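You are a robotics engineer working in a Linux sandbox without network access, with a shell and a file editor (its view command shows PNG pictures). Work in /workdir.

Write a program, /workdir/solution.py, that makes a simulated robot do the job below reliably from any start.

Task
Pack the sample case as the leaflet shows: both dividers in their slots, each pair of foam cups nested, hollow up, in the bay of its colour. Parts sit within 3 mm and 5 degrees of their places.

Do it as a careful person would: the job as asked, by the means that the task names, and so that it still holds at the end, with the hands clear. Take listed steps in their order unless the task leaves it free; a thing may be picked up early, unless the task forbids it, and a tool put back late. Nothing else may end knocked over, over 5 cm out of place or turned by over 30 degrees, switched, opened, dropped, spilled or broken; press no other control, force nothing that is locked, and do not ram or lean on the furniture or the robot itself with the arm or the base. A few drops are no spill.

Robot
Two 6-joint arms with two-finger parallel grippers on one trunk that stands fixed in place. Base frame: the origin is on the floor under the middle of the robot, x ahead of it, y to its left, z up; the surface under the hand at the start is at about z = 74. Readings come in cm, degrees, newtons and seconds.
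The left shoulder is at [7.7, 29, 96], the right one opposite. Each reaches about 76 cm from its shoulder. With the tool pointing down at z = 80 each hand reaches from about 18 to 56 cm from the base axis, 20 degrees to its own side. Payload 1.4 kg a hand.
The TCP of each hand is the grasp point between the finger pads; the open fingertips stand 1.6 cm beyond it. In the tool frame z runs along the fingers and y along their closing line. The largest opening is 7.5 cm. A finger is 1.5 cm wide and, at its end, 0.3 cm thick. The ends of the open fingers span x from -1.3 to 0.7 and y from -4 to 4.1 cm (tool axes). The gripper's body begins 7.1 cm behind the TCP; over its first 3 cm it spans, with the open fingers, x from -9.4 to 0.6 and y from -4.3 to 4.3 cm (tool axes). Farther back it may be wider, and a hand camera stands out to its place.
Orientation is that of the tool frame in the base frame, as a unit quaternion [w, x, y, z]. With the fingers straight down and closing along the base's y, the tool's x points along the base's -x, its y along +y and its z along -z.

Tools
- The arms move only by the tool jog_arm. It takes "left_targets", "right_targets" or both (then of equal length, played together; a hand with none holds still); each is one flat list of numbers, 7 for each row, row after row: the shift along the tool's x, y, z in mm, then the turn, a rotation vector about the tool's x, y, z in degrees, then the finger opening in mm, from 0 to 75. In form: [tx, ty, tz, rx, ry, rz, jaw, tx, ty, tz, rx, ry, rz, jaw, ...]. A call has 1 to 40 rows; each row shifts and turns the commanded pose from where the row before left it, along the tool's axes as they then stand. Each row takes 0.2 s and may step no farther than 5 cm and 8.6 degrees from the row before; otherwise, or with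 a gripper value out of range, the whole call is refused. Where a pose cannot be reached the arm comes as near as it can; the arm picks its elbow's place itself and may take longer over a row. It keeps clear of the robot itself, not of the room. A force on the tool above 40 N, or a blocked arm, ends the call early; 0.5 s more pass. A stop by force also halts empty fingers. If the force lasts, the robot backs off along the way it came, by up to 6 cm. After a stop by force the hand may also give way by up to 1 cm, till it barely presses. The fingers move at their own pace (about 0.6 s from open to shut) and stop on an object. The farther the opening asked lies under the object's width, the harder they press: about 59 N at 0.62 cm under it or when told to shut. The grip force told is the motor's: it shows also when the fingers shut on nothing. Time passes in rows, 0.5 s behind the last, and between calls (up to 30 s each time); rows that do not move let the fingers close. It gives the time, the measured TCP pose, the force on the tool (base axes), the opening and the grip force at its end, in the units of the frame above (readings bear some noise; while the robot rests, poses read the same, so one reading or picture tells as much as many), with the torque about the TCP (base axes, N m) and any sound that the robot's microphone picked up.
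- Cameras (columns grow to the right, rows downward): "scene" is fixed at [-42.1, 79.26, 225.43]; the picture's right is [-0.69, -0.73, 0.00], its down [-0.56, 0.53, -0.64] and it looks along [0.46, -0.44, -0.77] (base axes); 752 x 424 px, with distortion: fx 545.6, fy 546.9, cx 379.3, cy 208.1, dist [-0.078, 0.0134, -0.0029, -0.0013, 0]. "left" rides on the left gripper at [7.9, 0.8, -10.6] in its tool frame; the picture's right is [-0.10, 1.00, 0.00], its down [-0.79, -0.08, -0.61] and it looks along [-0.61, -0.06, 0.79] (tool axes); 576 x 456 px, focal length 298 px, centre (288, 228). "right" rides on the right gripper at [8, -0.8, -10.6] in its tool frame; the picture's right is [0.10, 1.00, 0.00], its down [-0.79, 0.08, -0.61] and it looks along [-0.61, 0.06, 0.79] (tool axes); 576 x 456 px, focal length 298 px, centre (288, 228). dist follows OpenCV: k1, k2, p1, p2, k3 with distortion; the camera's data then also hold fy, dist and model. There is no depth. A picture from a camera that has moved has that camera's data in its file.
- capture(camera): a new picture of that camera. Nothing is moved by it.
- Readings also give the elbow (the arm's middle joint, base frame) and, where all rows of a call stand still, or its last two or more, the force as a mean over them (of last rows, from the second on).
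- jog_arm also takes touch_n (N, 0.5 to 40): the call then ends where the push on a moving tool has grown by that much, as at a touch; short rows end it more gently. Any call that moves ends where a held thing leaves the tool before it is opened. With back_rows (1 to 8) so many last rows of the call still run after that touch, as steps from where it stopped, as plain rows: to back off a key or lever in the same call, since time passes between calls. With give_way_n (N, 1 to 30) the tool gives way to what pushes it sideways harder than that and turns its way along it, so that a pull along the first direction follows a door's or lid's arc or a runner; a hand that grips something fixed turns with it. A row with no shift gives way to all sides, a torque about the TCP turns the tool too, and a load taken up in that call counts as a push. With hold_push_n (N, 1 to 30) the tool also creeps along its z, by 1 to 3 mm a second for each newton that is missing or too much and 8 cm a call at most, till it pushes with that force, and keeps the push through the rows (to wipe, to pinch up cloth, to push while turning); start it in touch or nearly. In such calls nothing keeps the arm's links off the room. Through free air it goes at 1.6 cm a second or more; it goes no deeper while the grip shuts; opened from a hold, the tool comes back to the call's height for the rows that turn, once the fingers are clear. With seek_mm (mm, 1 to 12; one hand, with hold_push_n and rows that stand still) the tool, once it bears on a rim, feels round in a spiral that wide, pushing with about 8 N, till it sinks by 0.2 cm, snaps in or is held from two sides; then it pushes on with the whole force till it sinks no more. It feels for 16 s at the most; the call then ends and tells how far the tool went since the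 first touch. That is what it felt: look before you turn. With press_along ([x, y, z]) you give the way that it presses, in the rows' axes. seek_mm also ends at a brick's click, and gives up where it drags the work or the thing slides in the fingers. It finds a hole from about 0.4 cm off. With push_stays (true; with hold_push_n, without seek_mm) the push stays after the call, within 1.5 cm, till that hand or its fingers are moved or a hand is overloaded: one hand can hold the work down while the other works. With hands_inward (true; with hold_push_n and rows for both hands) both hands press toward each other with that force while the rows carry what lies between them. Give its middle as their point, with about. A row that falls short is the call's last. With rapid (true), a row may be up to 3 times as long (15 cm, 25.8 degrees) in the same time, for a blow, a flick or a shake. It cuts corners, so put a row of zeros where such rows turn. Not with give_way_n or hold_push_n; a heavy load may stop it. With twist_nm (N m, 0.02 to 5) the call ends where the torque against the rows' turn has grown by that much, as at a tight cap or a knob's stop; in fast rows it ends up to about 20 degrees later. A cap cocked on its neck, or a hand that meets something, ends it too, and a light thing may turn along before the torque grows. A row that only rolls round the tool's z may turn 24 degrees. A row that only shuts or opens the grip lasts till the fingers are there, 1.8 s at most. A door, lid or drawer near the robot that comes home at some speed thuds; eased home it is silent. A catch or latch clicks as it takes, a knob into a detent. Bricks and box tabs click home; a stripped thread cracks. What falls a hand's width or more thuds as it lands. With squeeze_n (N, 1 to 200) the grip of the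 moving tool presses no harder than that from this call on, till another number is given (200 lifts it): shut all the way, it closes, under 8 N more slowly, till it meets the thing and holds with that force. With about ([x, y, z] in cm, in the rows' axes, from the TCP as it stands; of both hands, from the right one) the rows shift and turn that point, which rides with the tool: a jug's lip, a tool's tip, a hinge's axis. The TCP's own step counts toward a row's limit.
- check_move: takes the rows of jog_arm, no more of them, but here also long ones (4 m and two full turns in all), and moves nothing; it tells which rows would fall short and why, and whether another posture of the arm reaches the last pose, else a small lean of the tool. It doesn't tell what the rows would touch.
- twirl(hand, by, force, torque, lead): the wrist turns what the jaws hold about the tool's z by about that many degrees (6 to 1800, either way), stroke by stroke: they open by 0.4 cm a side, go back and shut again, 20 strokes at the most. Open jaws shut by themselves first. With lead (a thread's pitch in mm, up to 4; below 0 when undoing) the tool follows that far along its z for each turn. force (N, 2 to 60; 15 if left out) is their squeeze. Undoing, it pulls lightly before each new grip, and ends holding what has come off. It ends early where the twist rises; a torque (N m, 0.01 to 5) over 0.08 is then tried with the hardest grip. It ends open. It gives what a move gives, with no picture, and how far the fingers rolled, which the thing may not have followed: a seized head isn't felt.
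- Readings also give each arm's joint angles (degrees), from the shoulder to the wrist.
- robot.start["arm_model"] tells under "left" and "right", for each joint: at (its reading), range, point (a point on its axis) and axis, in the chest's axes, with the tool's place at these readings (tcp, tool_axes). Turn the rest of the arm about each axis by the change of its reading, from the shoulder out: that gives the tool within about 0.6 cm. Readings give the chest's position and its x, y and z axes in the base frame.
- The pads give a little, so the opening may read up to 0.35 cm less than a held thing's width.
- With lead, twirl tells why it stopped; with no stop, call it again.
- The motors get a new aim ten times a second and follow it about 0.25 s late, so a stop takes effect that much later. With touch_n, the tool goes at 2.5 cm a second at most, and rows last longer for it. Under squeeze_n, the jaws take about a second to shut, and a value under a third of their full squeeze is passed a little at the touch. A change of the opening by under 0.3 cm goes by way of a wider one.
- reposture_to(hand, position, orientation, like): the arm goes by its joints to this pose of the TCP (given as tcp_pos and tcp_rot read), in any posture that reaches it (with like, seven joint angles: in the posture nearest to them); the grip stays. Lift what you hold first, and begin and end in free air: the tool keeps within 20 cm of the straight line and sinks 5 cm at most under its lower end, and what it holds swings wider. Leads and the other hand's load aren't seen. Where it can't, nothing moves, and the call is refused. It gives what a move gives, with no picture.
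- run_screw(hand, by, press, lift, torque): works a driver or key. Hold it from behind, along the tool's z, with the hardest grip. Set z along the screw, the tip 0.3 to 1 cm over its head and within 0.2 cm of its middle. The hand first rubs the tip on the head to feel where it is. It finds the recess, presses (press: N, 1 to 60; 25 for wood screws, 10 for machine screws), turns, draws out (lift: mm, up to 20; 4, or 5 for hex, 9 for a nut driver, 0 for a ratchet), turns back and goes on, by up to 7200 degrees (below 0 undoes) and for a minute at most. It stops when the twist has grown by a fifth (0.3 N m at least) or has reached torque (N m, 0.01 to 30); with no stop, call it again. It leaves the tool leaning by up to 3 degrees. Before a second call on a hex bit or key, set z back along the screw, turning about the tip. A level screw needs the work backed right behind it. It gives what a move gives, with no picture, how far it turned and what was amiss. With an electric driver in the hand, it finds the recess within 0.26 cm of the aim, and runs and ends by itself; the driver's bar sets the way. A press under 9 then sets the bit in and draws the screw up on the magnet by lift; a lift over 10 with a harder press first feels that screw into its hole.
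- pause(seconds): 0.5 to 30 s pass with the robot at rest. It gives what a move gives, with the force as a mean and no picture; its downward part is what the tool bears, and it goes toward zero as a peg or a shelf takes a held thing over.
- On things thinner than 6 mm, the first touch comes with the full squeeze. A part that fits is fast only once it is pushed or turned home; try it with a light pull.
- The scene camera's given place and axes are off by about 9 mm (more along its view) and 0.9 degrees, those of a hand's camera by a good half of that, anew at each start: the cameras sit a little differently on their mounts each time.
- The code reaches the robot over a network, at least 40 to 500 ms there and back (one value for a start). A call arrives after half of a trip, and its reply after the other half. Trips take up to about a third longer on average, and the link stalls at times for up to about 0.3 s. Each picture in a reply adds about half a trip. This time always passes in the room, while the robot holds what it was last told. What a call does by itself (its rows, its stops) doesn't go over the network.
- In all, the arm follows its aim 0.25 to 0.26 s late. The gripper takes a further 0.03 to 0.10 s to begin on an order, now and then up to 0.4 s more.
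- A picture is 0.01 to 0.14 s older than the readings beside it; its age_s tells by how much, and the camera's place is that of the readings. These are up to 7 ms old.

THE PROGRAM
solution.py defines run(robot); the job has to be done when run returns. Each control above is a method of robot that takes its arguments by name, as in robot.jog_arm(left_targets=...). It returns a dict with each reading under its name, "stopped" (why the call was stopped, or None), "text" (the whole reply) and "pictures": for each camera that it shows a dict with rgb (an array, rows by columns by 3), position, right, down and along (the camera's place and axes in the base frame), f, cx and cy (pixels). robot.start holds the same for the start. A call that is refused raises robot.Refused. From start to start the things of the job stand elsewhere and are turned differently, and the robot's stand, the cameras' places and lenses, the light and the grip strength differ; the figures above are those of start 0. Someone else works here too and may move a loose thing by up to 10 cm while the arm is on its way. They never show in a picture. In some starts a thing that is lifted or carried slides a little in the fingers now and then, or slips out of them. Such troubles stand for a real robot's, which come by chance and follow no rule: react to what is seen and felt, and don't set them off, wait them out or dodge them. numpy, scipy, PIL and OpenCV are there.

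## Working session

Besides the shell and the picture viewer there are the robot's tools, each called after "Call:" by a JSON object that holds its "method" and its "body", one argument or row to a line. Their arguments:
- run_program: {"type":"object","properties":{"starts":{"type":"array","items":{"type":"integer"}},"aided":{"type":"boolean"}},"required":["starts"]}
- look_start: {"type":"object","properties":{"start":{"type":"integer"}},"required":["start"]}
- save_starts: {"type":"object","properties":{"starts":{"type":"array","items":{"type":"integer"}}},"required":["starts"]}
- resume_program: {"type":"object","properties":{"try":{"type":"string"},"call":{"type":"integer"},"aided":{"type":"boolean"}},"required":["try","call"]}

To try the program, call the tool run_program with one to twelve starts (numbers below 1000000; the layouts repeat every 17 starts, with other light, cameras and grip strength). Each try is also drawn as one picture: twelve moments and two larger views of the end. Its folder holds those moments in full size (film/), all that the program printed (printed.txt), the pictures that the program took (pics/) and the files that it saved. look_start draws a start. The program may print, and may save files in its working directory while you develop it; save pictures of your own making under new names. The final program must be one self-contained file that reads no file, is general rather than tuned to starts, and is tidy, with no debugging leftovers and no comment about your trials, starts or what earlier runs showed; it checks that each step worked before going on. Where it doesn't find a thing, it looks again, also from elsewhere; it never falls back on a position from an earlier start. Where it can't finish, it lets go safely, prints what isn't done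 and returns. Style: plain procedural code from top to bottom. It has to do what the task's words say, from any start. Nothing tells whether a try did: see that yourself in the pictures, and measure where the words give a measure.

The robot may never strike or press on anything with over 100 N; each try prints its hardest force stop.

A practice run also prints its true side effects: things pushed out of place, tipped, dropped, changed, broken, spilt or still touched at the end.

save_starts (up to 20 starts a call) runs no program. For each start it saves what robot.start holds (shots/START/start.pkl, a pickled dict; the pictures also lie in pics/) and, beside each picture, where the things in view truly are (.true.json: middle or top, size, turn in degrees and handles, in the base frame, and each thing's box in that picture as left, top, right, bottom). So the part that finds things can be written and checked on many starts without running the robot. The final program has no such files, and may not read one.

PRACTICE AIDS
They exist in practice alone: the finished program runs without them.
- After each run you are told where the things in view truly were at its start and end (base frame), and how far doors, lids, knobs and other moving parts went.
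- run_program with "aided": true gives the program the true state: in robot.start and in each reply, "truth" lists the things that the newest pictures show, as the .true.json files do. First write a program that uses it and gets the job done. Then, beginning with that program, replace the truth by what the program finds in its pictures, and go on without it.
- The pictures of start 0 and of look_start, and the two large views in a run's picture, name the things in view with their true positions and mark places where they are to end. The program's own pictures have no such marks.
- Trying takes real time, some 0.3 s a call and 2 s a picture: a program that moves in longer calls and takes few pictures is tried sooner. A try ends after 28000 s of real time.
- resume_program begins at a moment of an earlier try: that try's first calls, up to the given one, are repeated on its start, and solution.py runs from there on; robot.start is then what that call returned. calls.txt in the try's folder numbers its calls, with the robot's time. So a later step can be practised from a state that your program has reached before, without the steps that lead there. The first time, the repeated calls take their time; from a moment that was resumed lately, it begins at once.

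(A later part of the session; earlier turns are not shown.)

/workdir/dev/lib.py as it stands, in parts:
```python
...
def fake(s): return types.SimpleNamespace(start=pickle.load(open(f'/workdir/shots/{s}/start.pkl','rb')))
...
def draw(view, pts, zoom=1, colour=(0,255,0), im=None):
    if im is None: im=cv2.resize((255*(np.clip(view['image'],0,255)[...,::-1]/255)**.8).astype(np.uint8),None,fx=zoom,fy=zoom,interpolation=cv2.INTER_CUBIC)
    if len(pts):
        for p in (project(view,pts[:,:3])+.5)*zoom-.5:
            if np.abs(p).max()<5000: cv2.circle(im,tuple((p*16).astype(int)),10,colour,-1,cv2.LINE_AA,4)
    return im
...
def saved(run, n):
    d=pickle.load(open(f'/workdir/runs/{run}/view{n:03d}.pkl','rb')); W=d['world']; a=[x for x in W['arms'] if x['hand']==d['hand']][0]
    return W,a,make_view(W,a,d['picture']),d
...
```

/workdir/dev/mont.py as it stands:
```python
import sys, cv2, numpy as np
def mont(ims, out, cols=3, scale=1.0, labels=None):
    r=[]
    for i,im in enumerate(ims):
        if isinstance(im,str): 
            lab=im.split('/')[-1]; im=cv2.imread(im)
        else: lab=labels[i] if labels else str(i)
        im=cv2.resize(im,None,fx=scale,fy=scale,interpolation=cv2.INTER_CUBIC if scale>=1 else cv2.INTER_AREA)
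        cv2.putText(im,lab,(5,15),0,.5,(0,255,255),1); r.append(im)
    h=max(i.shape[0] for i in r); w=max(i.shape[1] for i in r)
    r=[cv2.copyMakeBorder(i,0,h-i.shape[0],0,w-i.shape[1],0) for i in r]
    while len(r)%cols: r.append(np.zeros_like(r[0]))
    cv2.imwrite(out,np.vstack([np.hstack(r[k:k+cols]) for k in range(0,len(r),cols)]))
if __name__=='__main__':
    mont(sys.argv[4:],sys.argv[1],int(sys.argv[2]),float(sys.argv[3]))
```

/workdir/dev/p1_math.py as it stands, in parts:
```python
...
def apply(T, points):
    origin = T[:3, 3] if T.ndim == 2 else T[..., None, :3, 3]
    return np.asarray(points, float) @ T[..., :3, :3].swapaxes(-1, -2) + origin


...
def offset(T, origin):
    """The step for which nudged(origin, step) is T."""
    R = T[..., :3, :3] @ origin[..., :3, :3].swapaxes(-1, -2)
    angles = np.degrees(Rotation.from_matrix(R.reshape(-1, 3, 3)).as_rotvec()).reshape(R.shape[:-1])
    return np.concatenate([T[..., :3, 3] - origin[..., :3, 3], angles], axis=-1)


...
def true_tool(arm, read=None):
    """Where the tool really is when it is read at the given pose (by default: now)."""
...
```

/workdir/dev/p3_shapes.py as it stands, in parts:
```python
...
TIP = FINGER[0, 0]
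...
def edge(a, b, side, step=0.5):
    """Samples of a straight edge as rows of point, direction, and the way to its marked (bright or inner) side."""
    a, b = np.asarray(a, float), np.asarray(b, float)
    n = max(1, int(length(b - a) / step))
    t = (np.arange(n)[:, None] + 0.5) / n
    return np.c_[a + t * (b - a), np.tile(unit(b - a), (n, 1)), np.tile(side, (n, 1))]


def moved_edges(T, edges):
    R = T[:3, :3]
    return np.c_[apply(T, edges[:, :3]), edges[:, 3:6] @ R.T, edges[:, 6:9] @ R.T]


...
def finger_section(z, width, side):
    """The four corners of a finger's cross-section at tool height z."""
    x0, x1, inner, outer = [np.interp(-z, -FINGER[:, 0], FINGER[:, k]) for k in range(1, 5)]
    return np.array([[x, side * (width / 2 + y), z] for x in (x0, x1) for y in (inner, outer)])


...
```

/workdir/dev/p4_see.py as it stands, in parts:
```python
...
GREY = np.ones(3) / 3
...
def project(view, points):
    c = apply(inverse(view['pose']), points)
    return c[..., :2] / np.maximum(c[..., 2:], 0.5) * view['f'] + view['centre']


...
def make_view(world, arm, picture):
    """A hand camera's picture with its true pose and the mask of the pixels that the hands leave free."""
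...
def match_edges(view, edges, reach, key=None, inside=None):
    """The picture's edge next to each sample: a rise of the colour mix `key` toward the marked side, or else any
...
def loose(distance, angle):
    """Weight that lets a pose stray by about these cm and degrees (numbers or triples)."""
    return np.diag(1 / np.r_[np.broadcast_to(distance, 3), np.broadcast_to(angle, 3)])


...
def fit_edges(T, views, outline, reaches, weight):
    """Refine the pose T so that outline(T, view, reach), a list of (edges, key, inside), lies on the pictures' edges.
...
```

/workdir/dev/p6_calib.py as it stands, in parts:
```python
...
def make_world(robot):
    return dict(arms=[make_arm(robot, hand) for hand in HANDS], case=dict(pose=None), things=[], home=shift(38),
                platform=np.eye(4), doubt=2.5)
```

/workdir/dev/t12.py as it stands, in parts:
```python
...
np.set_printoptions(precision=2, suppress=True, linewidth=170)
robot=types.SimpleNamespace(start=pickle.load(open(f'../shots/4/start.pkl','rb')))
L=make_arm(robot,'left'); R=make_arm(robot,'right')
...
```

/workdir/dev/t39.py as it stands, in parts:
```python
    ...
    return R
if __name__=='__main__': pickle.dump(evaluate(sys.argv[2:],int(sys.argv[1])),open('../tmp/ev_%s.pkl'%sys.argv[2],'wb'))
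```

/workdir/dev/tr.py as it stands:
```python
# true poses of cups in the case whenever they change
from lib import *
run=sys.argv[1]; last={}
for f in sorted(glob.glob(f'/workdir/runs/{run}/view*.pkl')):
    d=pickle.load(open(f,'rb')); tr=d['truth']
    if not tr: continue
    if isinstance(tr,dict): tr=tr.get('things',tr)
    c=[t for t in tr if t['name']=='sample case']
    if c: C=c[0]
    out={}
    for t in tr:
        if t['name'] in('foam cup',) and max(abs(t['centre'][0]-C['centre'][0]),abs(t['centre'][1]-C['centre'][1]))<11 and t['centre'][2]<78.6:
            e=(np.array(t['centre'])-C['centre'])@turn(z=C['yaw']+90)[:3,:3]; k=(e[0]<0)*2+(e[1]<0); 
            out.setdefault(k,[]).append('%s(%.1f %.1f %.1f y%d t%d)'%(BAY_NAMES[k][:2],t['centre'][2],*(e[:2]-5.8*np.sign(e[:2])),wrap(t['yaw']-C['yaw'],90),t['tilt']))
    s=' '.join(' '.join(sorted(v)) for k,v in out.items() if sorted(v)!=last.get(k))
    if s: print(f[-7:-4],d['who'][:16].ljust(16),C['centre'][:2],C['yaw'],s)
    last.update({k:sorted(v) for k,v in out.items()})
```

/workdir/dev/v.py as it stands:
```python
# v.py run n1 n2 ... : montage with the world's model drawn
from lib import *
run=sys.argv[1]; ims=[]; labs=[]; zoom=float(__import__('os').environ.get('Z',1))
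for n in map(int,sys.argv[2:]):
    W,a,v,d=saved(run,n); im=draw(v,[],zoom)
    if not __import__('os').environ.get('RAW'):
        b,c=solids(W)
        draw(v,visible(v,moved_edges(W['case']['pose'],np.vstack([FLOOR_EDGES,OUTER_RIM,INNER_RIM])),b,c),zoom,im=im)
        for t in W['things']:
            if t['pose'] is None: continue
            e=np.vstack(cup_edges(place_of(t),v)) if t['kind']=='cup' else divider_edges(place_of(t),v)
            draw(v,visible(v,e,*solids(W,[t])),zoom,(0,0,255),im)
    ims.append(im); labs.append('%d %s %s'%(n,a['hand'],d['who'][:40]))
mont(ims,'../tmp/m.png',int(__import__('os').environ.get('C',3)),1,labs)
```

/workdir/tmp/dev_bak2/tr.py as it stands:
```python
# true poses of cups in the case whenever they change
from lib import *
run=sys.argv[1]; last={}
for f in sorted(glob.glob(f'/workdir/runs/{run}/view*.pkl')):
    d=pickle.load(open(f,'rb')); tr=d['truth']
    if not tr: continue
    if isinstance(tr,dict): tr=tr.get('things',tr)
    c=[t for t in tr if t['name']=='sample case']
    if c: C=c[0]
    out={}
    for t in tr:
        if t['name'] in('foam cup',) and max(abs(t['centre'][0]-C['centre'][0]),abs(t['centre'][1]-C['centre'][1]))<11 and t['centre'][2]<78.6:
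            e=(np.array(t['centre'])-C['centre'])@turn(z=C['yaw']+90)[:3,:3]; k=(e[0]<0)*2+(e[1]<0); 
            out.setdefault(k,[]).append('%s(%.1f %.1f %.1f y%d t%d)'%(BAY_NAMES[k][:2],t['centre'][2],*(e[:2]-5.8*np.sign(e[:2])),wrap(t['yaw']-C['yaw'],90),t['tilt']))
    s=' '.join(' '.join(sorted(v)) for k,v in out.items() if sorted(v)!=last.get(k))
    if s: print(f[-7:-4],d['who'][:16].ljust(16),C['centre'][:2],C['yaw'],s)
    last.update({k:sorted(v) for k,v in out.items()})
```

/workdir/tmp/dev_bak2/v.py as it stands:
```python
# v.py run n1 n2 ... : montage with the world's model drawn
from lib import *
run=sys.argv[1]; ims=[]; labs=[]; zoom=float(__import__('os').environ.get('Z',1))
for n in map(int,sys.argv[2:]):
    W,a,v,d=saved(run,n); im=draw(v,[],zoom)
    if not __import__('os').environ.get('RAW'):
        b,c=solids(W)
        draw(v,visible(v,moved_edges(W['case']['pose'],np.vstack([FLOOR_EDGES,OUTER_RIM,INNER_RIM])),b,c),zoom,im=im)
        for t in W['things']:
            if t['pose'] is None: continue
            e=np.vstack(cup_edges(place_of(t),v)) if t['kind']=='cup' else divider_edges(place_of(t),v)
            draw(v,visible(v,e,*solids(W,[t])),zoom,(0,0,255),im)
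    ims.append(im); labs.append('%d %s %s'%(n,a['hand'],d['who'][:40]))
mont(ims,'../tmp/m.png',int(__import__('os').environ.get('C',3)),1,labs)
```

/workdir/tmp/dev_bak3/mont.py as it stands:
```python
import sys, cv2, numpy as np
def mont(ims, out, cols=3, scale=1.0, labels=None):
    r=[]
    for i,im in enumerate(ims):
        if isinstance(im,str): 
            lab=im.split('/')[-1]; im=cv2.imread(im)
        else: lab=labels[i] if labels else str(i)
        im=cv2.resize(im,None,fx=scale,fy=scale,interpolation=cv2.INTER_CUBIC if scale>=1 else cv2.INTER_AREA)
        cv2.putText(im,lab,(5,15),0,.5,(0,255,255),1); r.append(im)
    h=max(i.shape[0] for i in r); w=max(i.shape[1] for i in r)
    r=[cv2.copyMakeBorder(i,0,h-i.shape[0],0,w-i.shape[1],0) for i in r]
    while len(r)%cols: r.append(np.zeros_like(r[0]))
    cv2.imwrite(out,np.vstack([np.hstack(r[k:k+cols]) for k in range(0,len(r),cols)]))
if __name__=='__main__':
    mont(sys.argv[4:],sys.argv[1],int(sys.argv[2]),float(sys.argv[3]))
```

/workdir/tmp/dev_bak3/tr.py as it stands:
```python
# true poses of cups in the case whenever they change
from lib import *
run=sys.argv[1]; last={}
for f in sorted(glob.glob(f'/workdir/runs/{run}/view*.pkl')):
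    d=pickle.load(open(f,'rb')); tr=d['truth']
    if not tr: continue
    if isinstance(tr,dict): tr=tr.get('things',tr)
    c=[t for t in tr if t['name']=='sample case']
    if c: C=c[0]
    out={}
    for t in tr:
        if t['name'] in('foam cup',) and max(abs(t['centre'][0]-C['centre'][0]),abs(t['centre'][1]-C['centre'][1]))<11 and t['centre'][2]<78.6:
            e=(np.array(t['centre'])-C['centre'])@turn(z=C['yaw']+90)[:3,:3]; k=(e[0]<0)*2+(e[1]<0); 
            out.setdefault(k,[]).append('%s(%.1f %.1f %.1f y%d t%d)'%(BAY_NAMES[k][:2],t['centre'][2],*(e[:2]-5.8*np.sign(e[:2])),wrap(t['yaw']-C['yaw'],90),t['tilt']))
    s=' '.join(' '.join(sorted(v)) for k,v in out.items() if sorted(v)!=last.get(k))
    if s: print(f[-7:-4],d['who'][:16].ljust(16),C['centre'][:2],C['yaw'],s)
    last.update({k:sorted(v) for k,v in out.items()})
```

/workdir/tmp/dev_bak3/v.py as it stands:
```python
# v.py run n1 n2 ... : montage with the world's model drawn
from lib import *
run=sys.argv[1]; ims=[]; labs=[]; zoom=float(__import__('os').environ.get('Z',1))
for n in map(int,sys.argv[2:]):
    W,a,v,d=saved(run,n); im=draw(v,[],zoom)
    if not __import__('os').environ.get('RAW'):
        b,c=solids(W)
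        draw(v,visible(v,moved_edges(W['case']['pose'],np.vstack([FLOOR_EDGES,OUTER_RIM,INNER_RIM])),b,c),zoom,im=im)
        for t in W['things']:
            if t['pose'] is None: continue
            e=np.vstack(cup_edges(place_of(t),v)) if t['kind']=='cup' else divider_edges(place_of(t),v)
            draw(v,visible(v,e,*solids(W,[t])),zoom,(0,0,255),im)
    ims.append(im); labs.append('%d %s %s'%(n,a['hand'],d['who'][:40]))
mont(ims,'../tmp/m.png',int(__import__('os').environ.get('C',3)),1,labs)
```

```bash
cd /workdir/dev; python3 tr.py 017_start0 | cut -c1-200 | head -50; echo; python3 tr.py 017_start2 | cut -c1-200; Z=1 C=3 python3 v.py 017_start0 94 95 96 98 196 197
```

```text
064 sight_work<steer [46.0, -4.5] -90.0 bl(77.8 -0.1 0.1 y0 t0)
065 set_down<deliver [46.0, -4.5] -90.0 bl(77.0 -0.0 0.1 y0 t0)
071 sight_work<steer [46.0, -4.5] -90.0 pi(77.9 0.1 0.1 y0 t0)
072 set_down<deliver [46.0, -4.5] -90.0 pi(77.0 0.1 0.2 y0 t0)
078 sight_work<steer [46.0, -4.5] -90.0 be(77.9 -0.1 0.1 y0 t0)
079 set_down<deliver [46.0, -4.5] -90.0 be(77.0 -0.1 0.2 y0 t0)
085 sight_work<steer [46.0, -4.5] -90.0 wh(78.0 0.1 0.1 y1 t0)
086 sight_work<steer [46.0, -4.5] -90.0 wh(77.9 0.1 0.2 y1 t0)
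087 sight_work<steer [46.0, -4.5] -90.0 wh(78.0 -0.1 0.1 y0 t0)
088 set_down<deliver [46.0, -4.5] -90.0 wh(77.0 0.1 -0.1 y1 t0)
095 set_down<deliver [46.0, -4.5] -90.0 bl(77.0 -0.1 -0.3 y2 t0) bl(77.6 -0.1 -0.3 y2 t1) be(77.0 0.0 0.2 y0 t0)
131 look_at<find_cas [46.0, -4.5] -90.0 bl(77.5 -1.1 -1.8 y-86 t26) bl(78.0 -1.0 -1.6 y-86 t26)
135 pick_up<take<nex [46.0, -4.5] -90.0 bl(77.4 -0.6 -1.6 y-88 t20) wh(77.0 0.1 -0.1 y0 t0)
161 sight_work<steer [46.0, -4.5] -90.0 bl(77.9 0.1 0.1 y0 t1)
162 sight_work<steer [46.0, -4.5] -90.0 bl(77.9 -0.2 -0.2 y0 t0)
163 sight_work<steer [46.0, -4.5] -90.0 bl(77.9 -0.0 0.1 y0 t0)
164 set_down<deliver [46.0, -4.5] -90.0 bl(77.0 0.2 0.0 y0 t0)
170 sight_work<steer [46.0, -4.5] -90.0 pi(78.0 -0.1 0.1 y0 t0)
171 set_down<deliver [46.0, -4.5] -90.0 pi(77.0 -0.0 -0.1 y0 t0)
181 set_down<deliver [46.0, -4.5] -90.0 bl(77.0 -0.1 0.1 y-1 t0) bl(77.7 -0.2 0.1 y0 t3)
189 set_down<deliver [46.0, -4.5] -90.0 pi(77.0 0.1 -0.0 y-1 t0) pi(77.6 0.1 -0.0 y0 t1)
197 set_down<deliver [46.0, -4.5] -90.0 be(77.0 0.1 0.0 y-4 t0) be(77.6 0.1 0.0 y-4 t0)
205 look_at<inspect_ [46.0, -4.5] -90.0 bl(77.0 -0.1 0.1 y-1 t0) bl(77.7 -0.2 0.1 y0 t2)
216 sight_work<steer [46.0, -4.5] -90.0 be(77.3 0.1 -0.1 y0 t1) be(77.8 0.1 -0.1 y0 t0)
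217 sight_work<steer [46.0, -4.5] -90.0 be(77.3 0.1 0.0 y0 t1) be(77.8 0.1 0.0 y0 t0)
218 sight_work<steer [46.0, -4.5] -90.0 be(77.4 -0.1 0.1 y0 t0) be(77.9 -0.1 0.1 y0 t0)
219 set_down<deliver [46.0, -4.5] -90.0 bl(77.0 -0.0 0.2 y-1 t0) bl(77.7 -0.2 0.1 y0 t2) pi(77.0 0.2 -0.0 y-1 t0) pi(77.6 0.2 -0.0 y0 t1) be(77.0 0.2 0.2 y0 t0) be(77.6 0.2 0.2 y0 t0)
223 pick_up<take<nex [46.0, -4.5] -90.0 pi(77.0 0.1 -0.0 y-1 t0) pi(77.6 0.2 -0.0 y0 t1)
235 sight_work<steer [46.0, -4.5] -90.0 be(77.3 0.2 0.0 y1 t2) be(77.9 0.3 0.0 y1 t1)
236 sight_work<steer [46.0, -4.5] -90.0 be(77.2 0.1 0.0 y0 t2) be(77.9 0.1 0.0 y0 t1)
237 sight_work<steer [46.0, -4.5] -90.0 be(77.2 0.0 0.1 y0 t1) be(77.9 0.0 0.1 y0 t1)
238 set_down<deliver [46.0, -4.5] -90.0 be(77.0 -0.1 0.0 y0 t0) be(77.6 -0.1 0.1 y0 t1)
256 sight_work<steer [46.0, -4.5] -90.0 be(77.5 0.1 0.0 y0 t1) be(78.1 0.1 0.0 y0 t0)
257 sight_work<steer [46.0, -4.5] -90.0 be(77.3 0.1 0.0 y0 t1) be(77.9 0.1 0.0 y0 t0)
258 set_down<deliver [46.0, -4.5] -90.0 pi(77.0 0.1 0.1 y-1 t0) pi(77.6 0.1 -0.0 y0 t1) be(77.0 -0.1 0.0 y-1 t0) be(77.6 -0.1 0.0 y-1 t0)
275 sight_work<steer [46.0, -4.5] -90.0 be(77.1 0.1 0.0 y0 t2) be(77.7 0.0 0.0 y0 t2)
276 sight_work<steer [46.0, -4.5] -90.0 be(77.1 0.1 0.0 y0 t1) be(77.8 0.1 0.0 y0 t1)
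277 set_down<deliver [46.0, -4.5] -90.0 bl(77.0 -0.0 0.2 y-1 t0) bl(77.6 -0.1 0.1 y0 t2) pi(77.0 0.2 0.1 y-1 t0) pi(77.6 0.2 -0.0 y0 t1) be(77.0 0.3 0.3 y0 t0) be(77.6 0.3 0.3 y0 t1)
281 pick_up<take<nex [46.0, -4.5] -90.0 bl(77.0 -0.0 0.2 y-1 t0) bl(77.7 -0.1 0.1 y0 t2)
285 sight_resting<pi [46.0, -4.5] -90.0 bl(77.0 -0.0 0.2 y-1 t0) bl(77.6 -0.1 0.1 y0 t2)

075 sight_work<steer [41.0, 10.5] -90.0 bl(77.9 -0.0 0.0 y0 t0)
076 set_down<deliver [41.0, 10.5] -90.0 bl(77.0 -0.2 0.1 y0 t0)
082 sight_work<steer [41.0, 10.5] -90.0 pi(78.0 -0.0 0.1 y0 t0)
083 set_down<deliver [41.0, 10.5] -90.0 pi(77.0 0.1 -0.1 y0 t0)
089 sight_work<steer [41.0, 10.5] -90.0 be(77.9 0.0 0.0 y0 t0)
090 set_down<deliver [41.0, 10.5] -90.0 be(77.0 -0.1 0.0 y0 t0)
096 sight_work<steer [41.0, 10.5] -90.0 wh(77.9 -0.1 0.0 y0 t1)
097 set_down<deliver [41.0, 10.5] -90.0 wh(77.0 -0.1 -0.1 y0 t0)
105 set_down<deliver [41.0, 10.5] -90.0 bl(77.0 -0.1 0.0 y0 t0) bl(77.6 -0.1 0.0 y0 t0)
115 set_down<deliver [41.0, 10.5] -90.0 pi(77.0 0.1 -0.1 y0 t0) pi(77.6 -0.0 -0.1 y0 t2)
118 pick_up<take<nex [41.0, 10.5] -90.0 pi(77.0 0.1 -0.1 y0 t0) pi(77.6 -0.0 -0.1 y0 t1)
122 set_down<deliver [41.0, 10.5] -90.0 be(77.0 -0.1 0.0 y0 t0) be(77.6 -0.1 0.0 y0 t1)
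130 set_down<deliver [41.0, 10.5] -90.0 wh(77.0 -0.1 -0.1 y-1 t0) wh(77.6 0.0 -0.1 y-1 t1)
```

View /workdir/tmp/m.png

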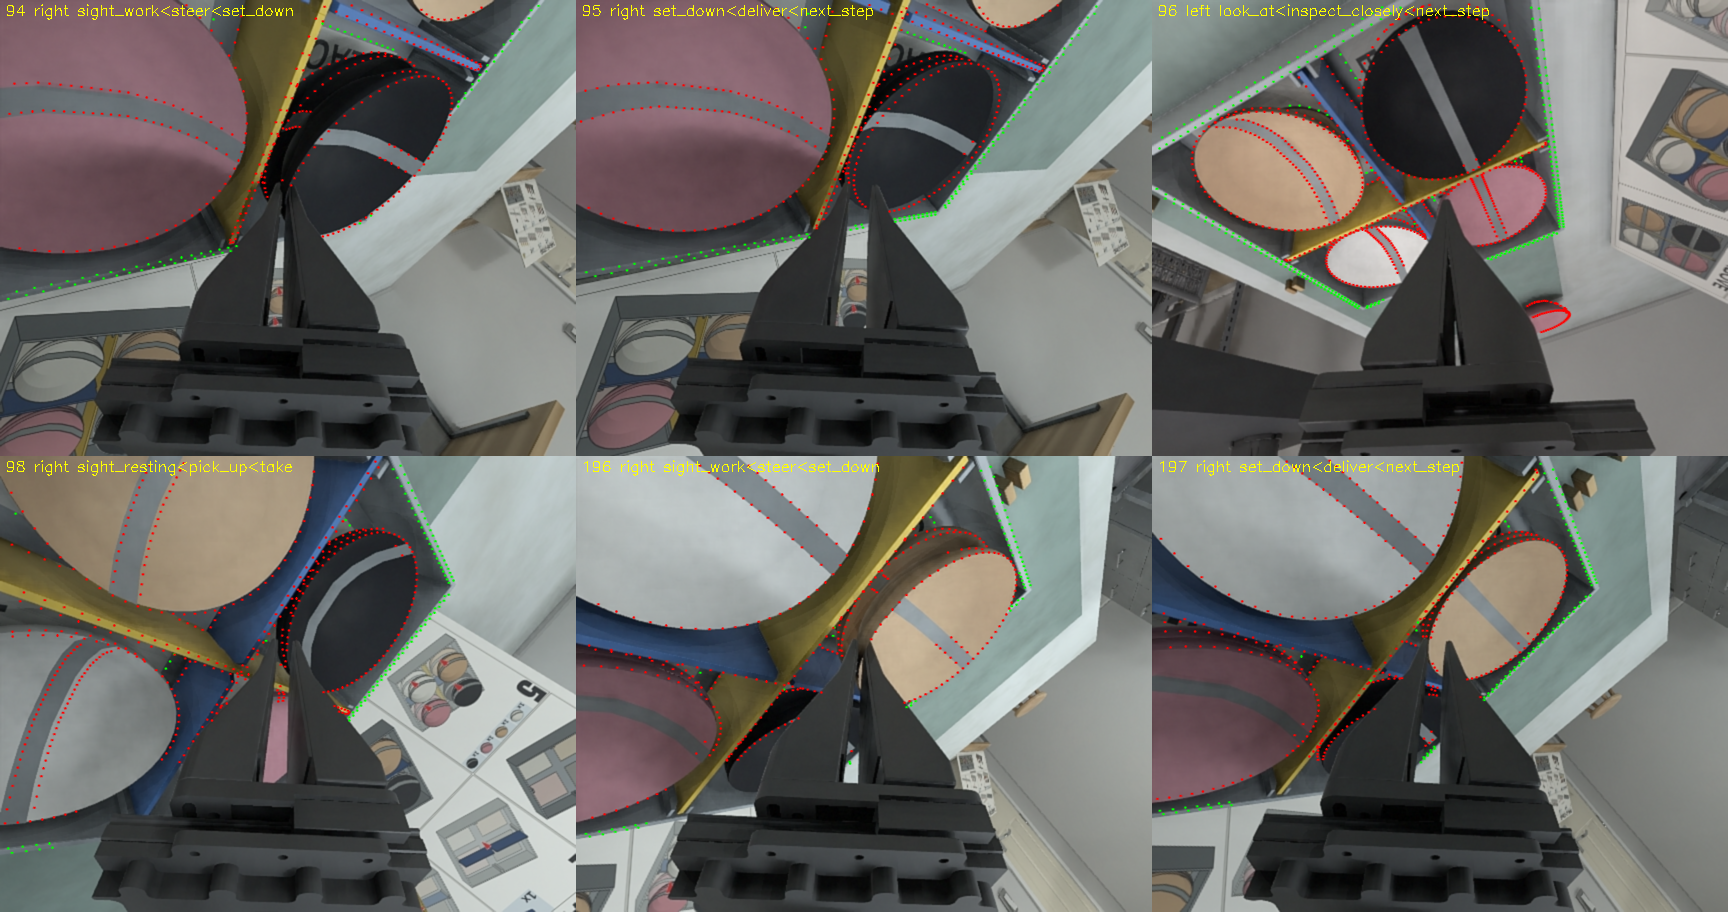

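```bash
cd /workdir/dev; cat > t42.py <<'E'
# fingertip overlay
from lib import *
ims=[];labs=[]
for arg in sys.argv[1:]:
    run,n=arg.split(':'); n=int(n)
    W,a,v,d=saved('017_start'+run if len(run)<4 else run,n); T=true_tool(a,v['read'])
    c=project(v,apply(T,[[0,0,0.3]]))[0]; z=5; vv=dict(v,image=255*(np.clip(v['image'],0,255)/255)**.6)
    im=draw(vv,[],z)
    for s in (-1,1):
        P=np.array([finger_section(h,a['width'],s) for h in np.arange(TIP,-4,-.2)]).reshape(-1,3)
        draw(vv,apply(T,P[P[:,0]>0.5]),z,(0,255,0),im); draw(vv,apply(T,P[P[:,0]<0.5]),z,(0,0,255),im)
    ims.append(cv2.getRectSubPix(im,(440,440),tuple(c*z))); labs.append('%s %s %.2f'%(arg,a['hand'],a['width'])); print(arg,a['flaws'][13:])
mont(ims,'../tmp/m.png',4,1,labs)
E
python3 t42.py 0:60 0:67 0:190 0:196 2:70 2:77 7:57 7:70 20:58 20:66 27:55 27:20
```

```text
0:60 [-0.39  0.22 -0.23 -0.17  0.48 -0.19]
0:67 [ 0.07 -0.26  0.56 -0.18  0.16  0.11]
0:190 [-0.39  0.22 -0.23 -0.17  0.48 -0.19]
0:196 [-0.39  0.22 -0.23 -0.17  0.48 -0.19]
2:70 [-0.03 -0.11  0.28  0.31  0.15 -0.07]
2:77 [-0.03 -0.11  0.28  0.31  0.15 -0.07]
7:57 [ 0.22  0.62 -0.13 -0.99  0.05  0.06]
7:70 [ 0.86 -0.26 -0.71  0.51 -0.27  0.27]
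20:58 [-0.35 -0.15 -0.18 -0.08  0.55 -0.09]
20:66 [-0.6   0.25 -0.2  -0.23 -0.04 -0.02]
27:55 [-0.01  0.45  0.16 -0.21  0.21 -0.15]
27:20 [ 0.18 -0.21 -0.86 -0.48 -0.24  0.09]
```

View /workdir/tmp/m.png

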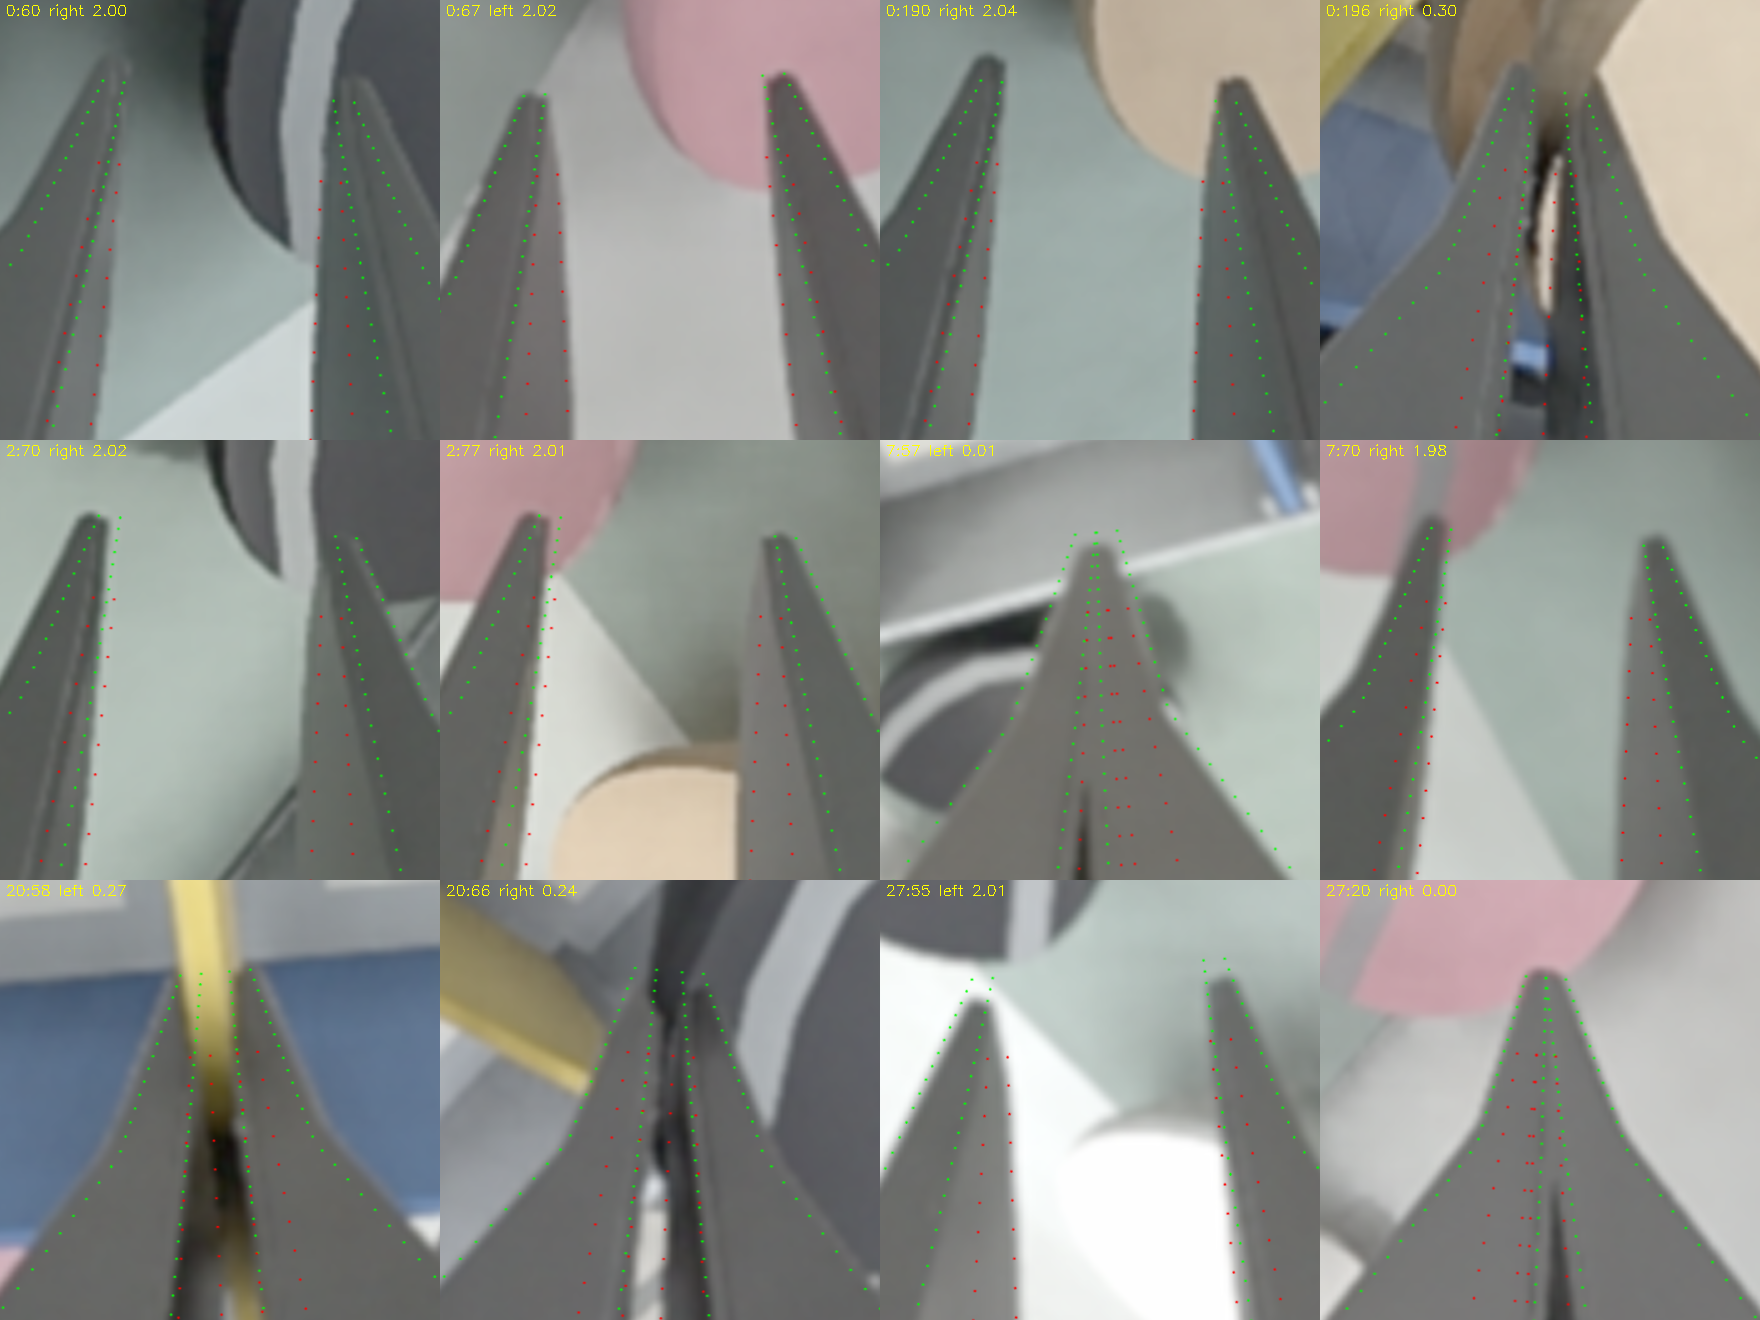

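```bash
cd /workdir/dev; ls ../shots | tr '\n' ' '; ls ../runs/017_start20/pics | head -5; cat > t43.py <<'E'
# finger silhouette fit on the start pictures
from lib import *
def finger_edges(width):
    edges=[]
    for side in (-1,1):
        a,b,c=[finger_section(z,width,side) for z in (TIP,-1.3,-3.5)]
        edges+=[edge(a[3],b[3],[0,-side,0],0.2),edge(b[3],c[3],[0,-side,0],0.3),edge(a[2],a[3],[0,0,-1],0.06)]
        if width>3: edges.append(edge(a[0],b[0],[0,side,0],0.3))
    return np.vstack(edges)
def fit_fingers(views,weight=loose(.6,.6)):
    return fit_edges(np.eye(4),views,lambda T,v,r:[(moved_edges(T,finger_edges(v['width'])),-GREY,None)],(24,16,10,6,4,3,2,2),weight)
if __name__=='__main__':
  import os
  res=[];ims=[];labs=[];Ts=[]
  for s in sorted(map(int,os.listdir('../shots'))):
    r=fake(s); W=make_world(r)
    for a in W['arms']:
        v=make_view(W,a,r.start['pictures'][a['hand']]); v.update(pose=a['seat'],width=7.5)
        f=fit_fingers([v]); T=f['pose']; e=moved_edges(T,finger_edges(7.5))
        m,_,ok=match_edges(v,e,4,-GREY); res.append(np.where(ok,m,np.nan)); Ts.append(offset(T,np.eye(4)))
        print(s,a['hand'],Ts[-1],f['count'],round(f['share'],2))
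        if len(ims)<6:
            z=4; im=draw(v,e,z); ims.append(cv2.getRectSubPix(im,(900,420),tuple(project(v,apply(T,[[0,0,-.8]]))[0]*z))); labs.append(str(s))
  mont(ims,'../tmp/m.png',2,1,labs)
  print('mean',np.mean(Ts,0),'sd',np.std(Ts,0))
  E=finger_edges(7.5); n=len(E)//2
  print(np.c_[E[:n,:3],np.nanmedian(res,0).reshape(2,-1).T,np.nanstd(res,0).reshape(2,-1).T])
E
python3 t43.py
```

```text
0 1 10 11 12 13 14 15 16 2 3 4 5 6 7 8 9 000_left.json
000_left.png
000_right.json
000_right.png
000_scene.json
0 left [-0.    0.26 -0.33 -0.01 -0.09 -0.14] 53 0.72
0 right [ 0.6  -0.2   0.71  0.09 -0.15 -0.04] 59 0.8
1 left [ 0.47 -0.04 -0.42 -0.28 -0.04  0.24] 63 0.85
1 right [-0.86 -0.54  0.55  0.08 -0.04 -0.05] 57 0.77
2 left [-0.52  0.34  1.07  0.2  -0.5  -0.25] 52 0.7
2 right [ 0.07  0.01  0.06 -0.23  0.14  0.05] 56 0.76
3 left [ 0.05 -0.06  0.41  0.41 -0.32 -0.35] 57 0.77
3 right [ 0.38 -0.09  0.45  0.34  0.07 -0.25] 65 0.88
4 left [-0.87  0.22  0.6   0.48 -0.07 -0.45] 54 0.73
4 right [ 0.35 -0.09  0.19 -0.24  0.07  0.  ] 60 0.81
5 left [ 0.17 -0.29  0.43  0.42 -0.11 -0.2 ] 58 0.78
5 right [ 0.49 -0.41 -0.66  0.23 -0.5  -0.26] 62 0.84
6 left [ 0.32  0.01 -0.67 -0.43 -0.13 -0.08] 49 0.66
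6 right [-0.12 -0.27 -0.48  0.12 -0.11 -0.24] 59 0.8
7 left [-0.26 -0.65  0.24  0.77 -0.33 -0.46] 55 0.74
7 right [-0.76  0.24  1.08 -0.3   0.06  0.04] 60 0.81
8 left [ 0.72  0.01 -0.76 -0.01 -0.15  0.11] 56 0.76
8 right [-0.58  0.2   1.04 -0.2  -0.19 -0.07] 61 0.82
9 left [ 0.65  0.39 -0.36  0.44 -0.38 -0.24] 58 0.78
9 right [ 0.08 -0.02  0.11 -0.18 -0.03  0.15] 59 0.8
10 left [-0.45 -0.14  0.73 -0.47 -0.26  0.67] 38 0.51
10 right [ 0.41  0.6  -0.79 -0.13 -0.05 -0.06] 59 0.8
11 left [-0.47 -0.23  0.96  0.03 -0.16  0.05] 61 0.82
11 right [ 0.02 -0.3  -0.1  -0.08 -0.05  0.2 ] 55 0.74
12 left [ 0.31  0.59  0.15 -0.18 -0.04  0.02] 54 0.73
12 right [-0.41  0.44  0.6   0.04  0.09  0.03] 58 0.78
13 left [-0.01  0.33 -0.43 -0.13  0.08  0.13] 60 0.81
13 right [ 0.2  -0.2  -0.32 -0.3  -0.13  0.09] 57 0.77
14 left [-0.14  0.16  0.37 -0.05 -0.06  0.02] 49 0.66
14 right [ 0.61 -0.6  -0.73  0.22  0.26 -0.13] 62 0.84
15 left [-0.15 -0.38  1.25 -0.1   0.08  0.22] 51 0.69
15 right [-0.17  0.59  0.57 -0.23  0.03 -0.11] 55 0.74
16 left [ 0.03  0.08  0.15  0.67 -0.24 -0.33] 59 0.8
16 right [ 0.75  0.34  0.32 -0.17  0.1   0.02] 58 0.78
mean [ 0.03  0.01  0.18  0.02 -0.09 -0.05] sd [0.45 0.33 0.59 0.3  0.17 0.22]
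[[ 0.62 -3.97  1.48  1.55  1.52  0.88  0.8 ]
 [ 0.62 -4.    1.27  0.56  0.67  0.26  0.65]
 [ 0.62 -4.03  1.07  0.19  0.34  0.14  0.28]
 [ 0.62 -4.06  0.86  0.08  0.26  0.15  0.43]
 [ 0.62 -4.09  0.65  0.04  0.18  0.15  0.56]
 [ 0.62 -4.13  0.45 -0.02  0.15  0.1   0.45]
 [ 0.62 -4.16  0.24 -0.09  0.06  0.14  0.33]
 [ 0.62 -4.19  0.04 -0.17 -0.01  0.15  0.6 ]
 [ 0.62 -4.22 -0.17 -0.25 -0.12  0.14  0.37]
 [ 0.62 -4.26 -0.37 -0.34 -0.18  0.19  0.47]
 [ 0.62 -4.29 -0.58 -0.39 -0.3   0.16  0.3 ]
 [ 0.62 -4.32 -0.79 -0.56 -0.45  0.37  0.29]
 [ 0.62 -4.35 -0.99 -0.55 -0.5   0.19  0.42]
 [ 0.62 -4.38 -1.2  -0.7  -0.64  0.2   0.81]
 [ 0.62 -4.47 -1.46 -0.3  -0.25  0.11  0.66]
 [ 0.62 -4.6  -1.77 -0.05 -0.03  0.08  0.36]
 [ 0.62 -4.74 -2.09  0.04 -0.06  0.08  0.18]
 [ 0.62 -4.88 -2.4   0.09  0.02  0.09  0.25]
 [ 0.62 -5.01 -2.71  0.16  0.08  0.29  0.31]
 [ 0.62 -5.15 -3.03  0.23  0.1   0.14  0.2 ]
 [ 0.62 -5.28 -3.34  0.32  0.23  0.17  0.2 ]
 [ 0.62 -3.78  1.58  2.27  2.93  2.48  2.3 ]
 [ 0.62 -3.85  1.58  3.45  3.14  2.27  2.23]
 [ 0.62 -3.92  1.58  3.45  3.22  1.85  2.28]
 [-0.41 -3.75  1.47  0.59  0.96  0.53  1.13]
 [-0.63 -3.76  1.25 -0.25 -0.01  0.51  1.05]
 [-0.86 -3.77  1.03 -0.28 -0.14  0.18  0.93]
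 [-1.08 -3.78  0.8  -0.23 -0.19  0.18  1.31]
 [-1.3  -3.78  0.58 -0.33 -0.31  0.82  0.89]
 [-1.53 -3.79  0.36 -0.41 -0.29  0.18  0.75]
 [-1.75 -3.8   0.14 -0.54 -0.35  0.23  0.41]
 [-1.97 -3.81 -0.08 -0.48 -0.22  0.24  0.84]
 [-2.2  -3.82 -0.3  -0.2  -0.03  0.23  0.19]
 [-2.42 -3.82 -0.52 -0.01  0.12  0.45  0.39]
 [-2.64 -3.83 -0.75  0.14  0.37  0.3   0.51]
 [-2.87 -3.84 -0.97  0.49  0.59  0.26  0.29]
 [-3.09 -3.85 -1.19  0.71  0.86  0.29  0.29]]
```

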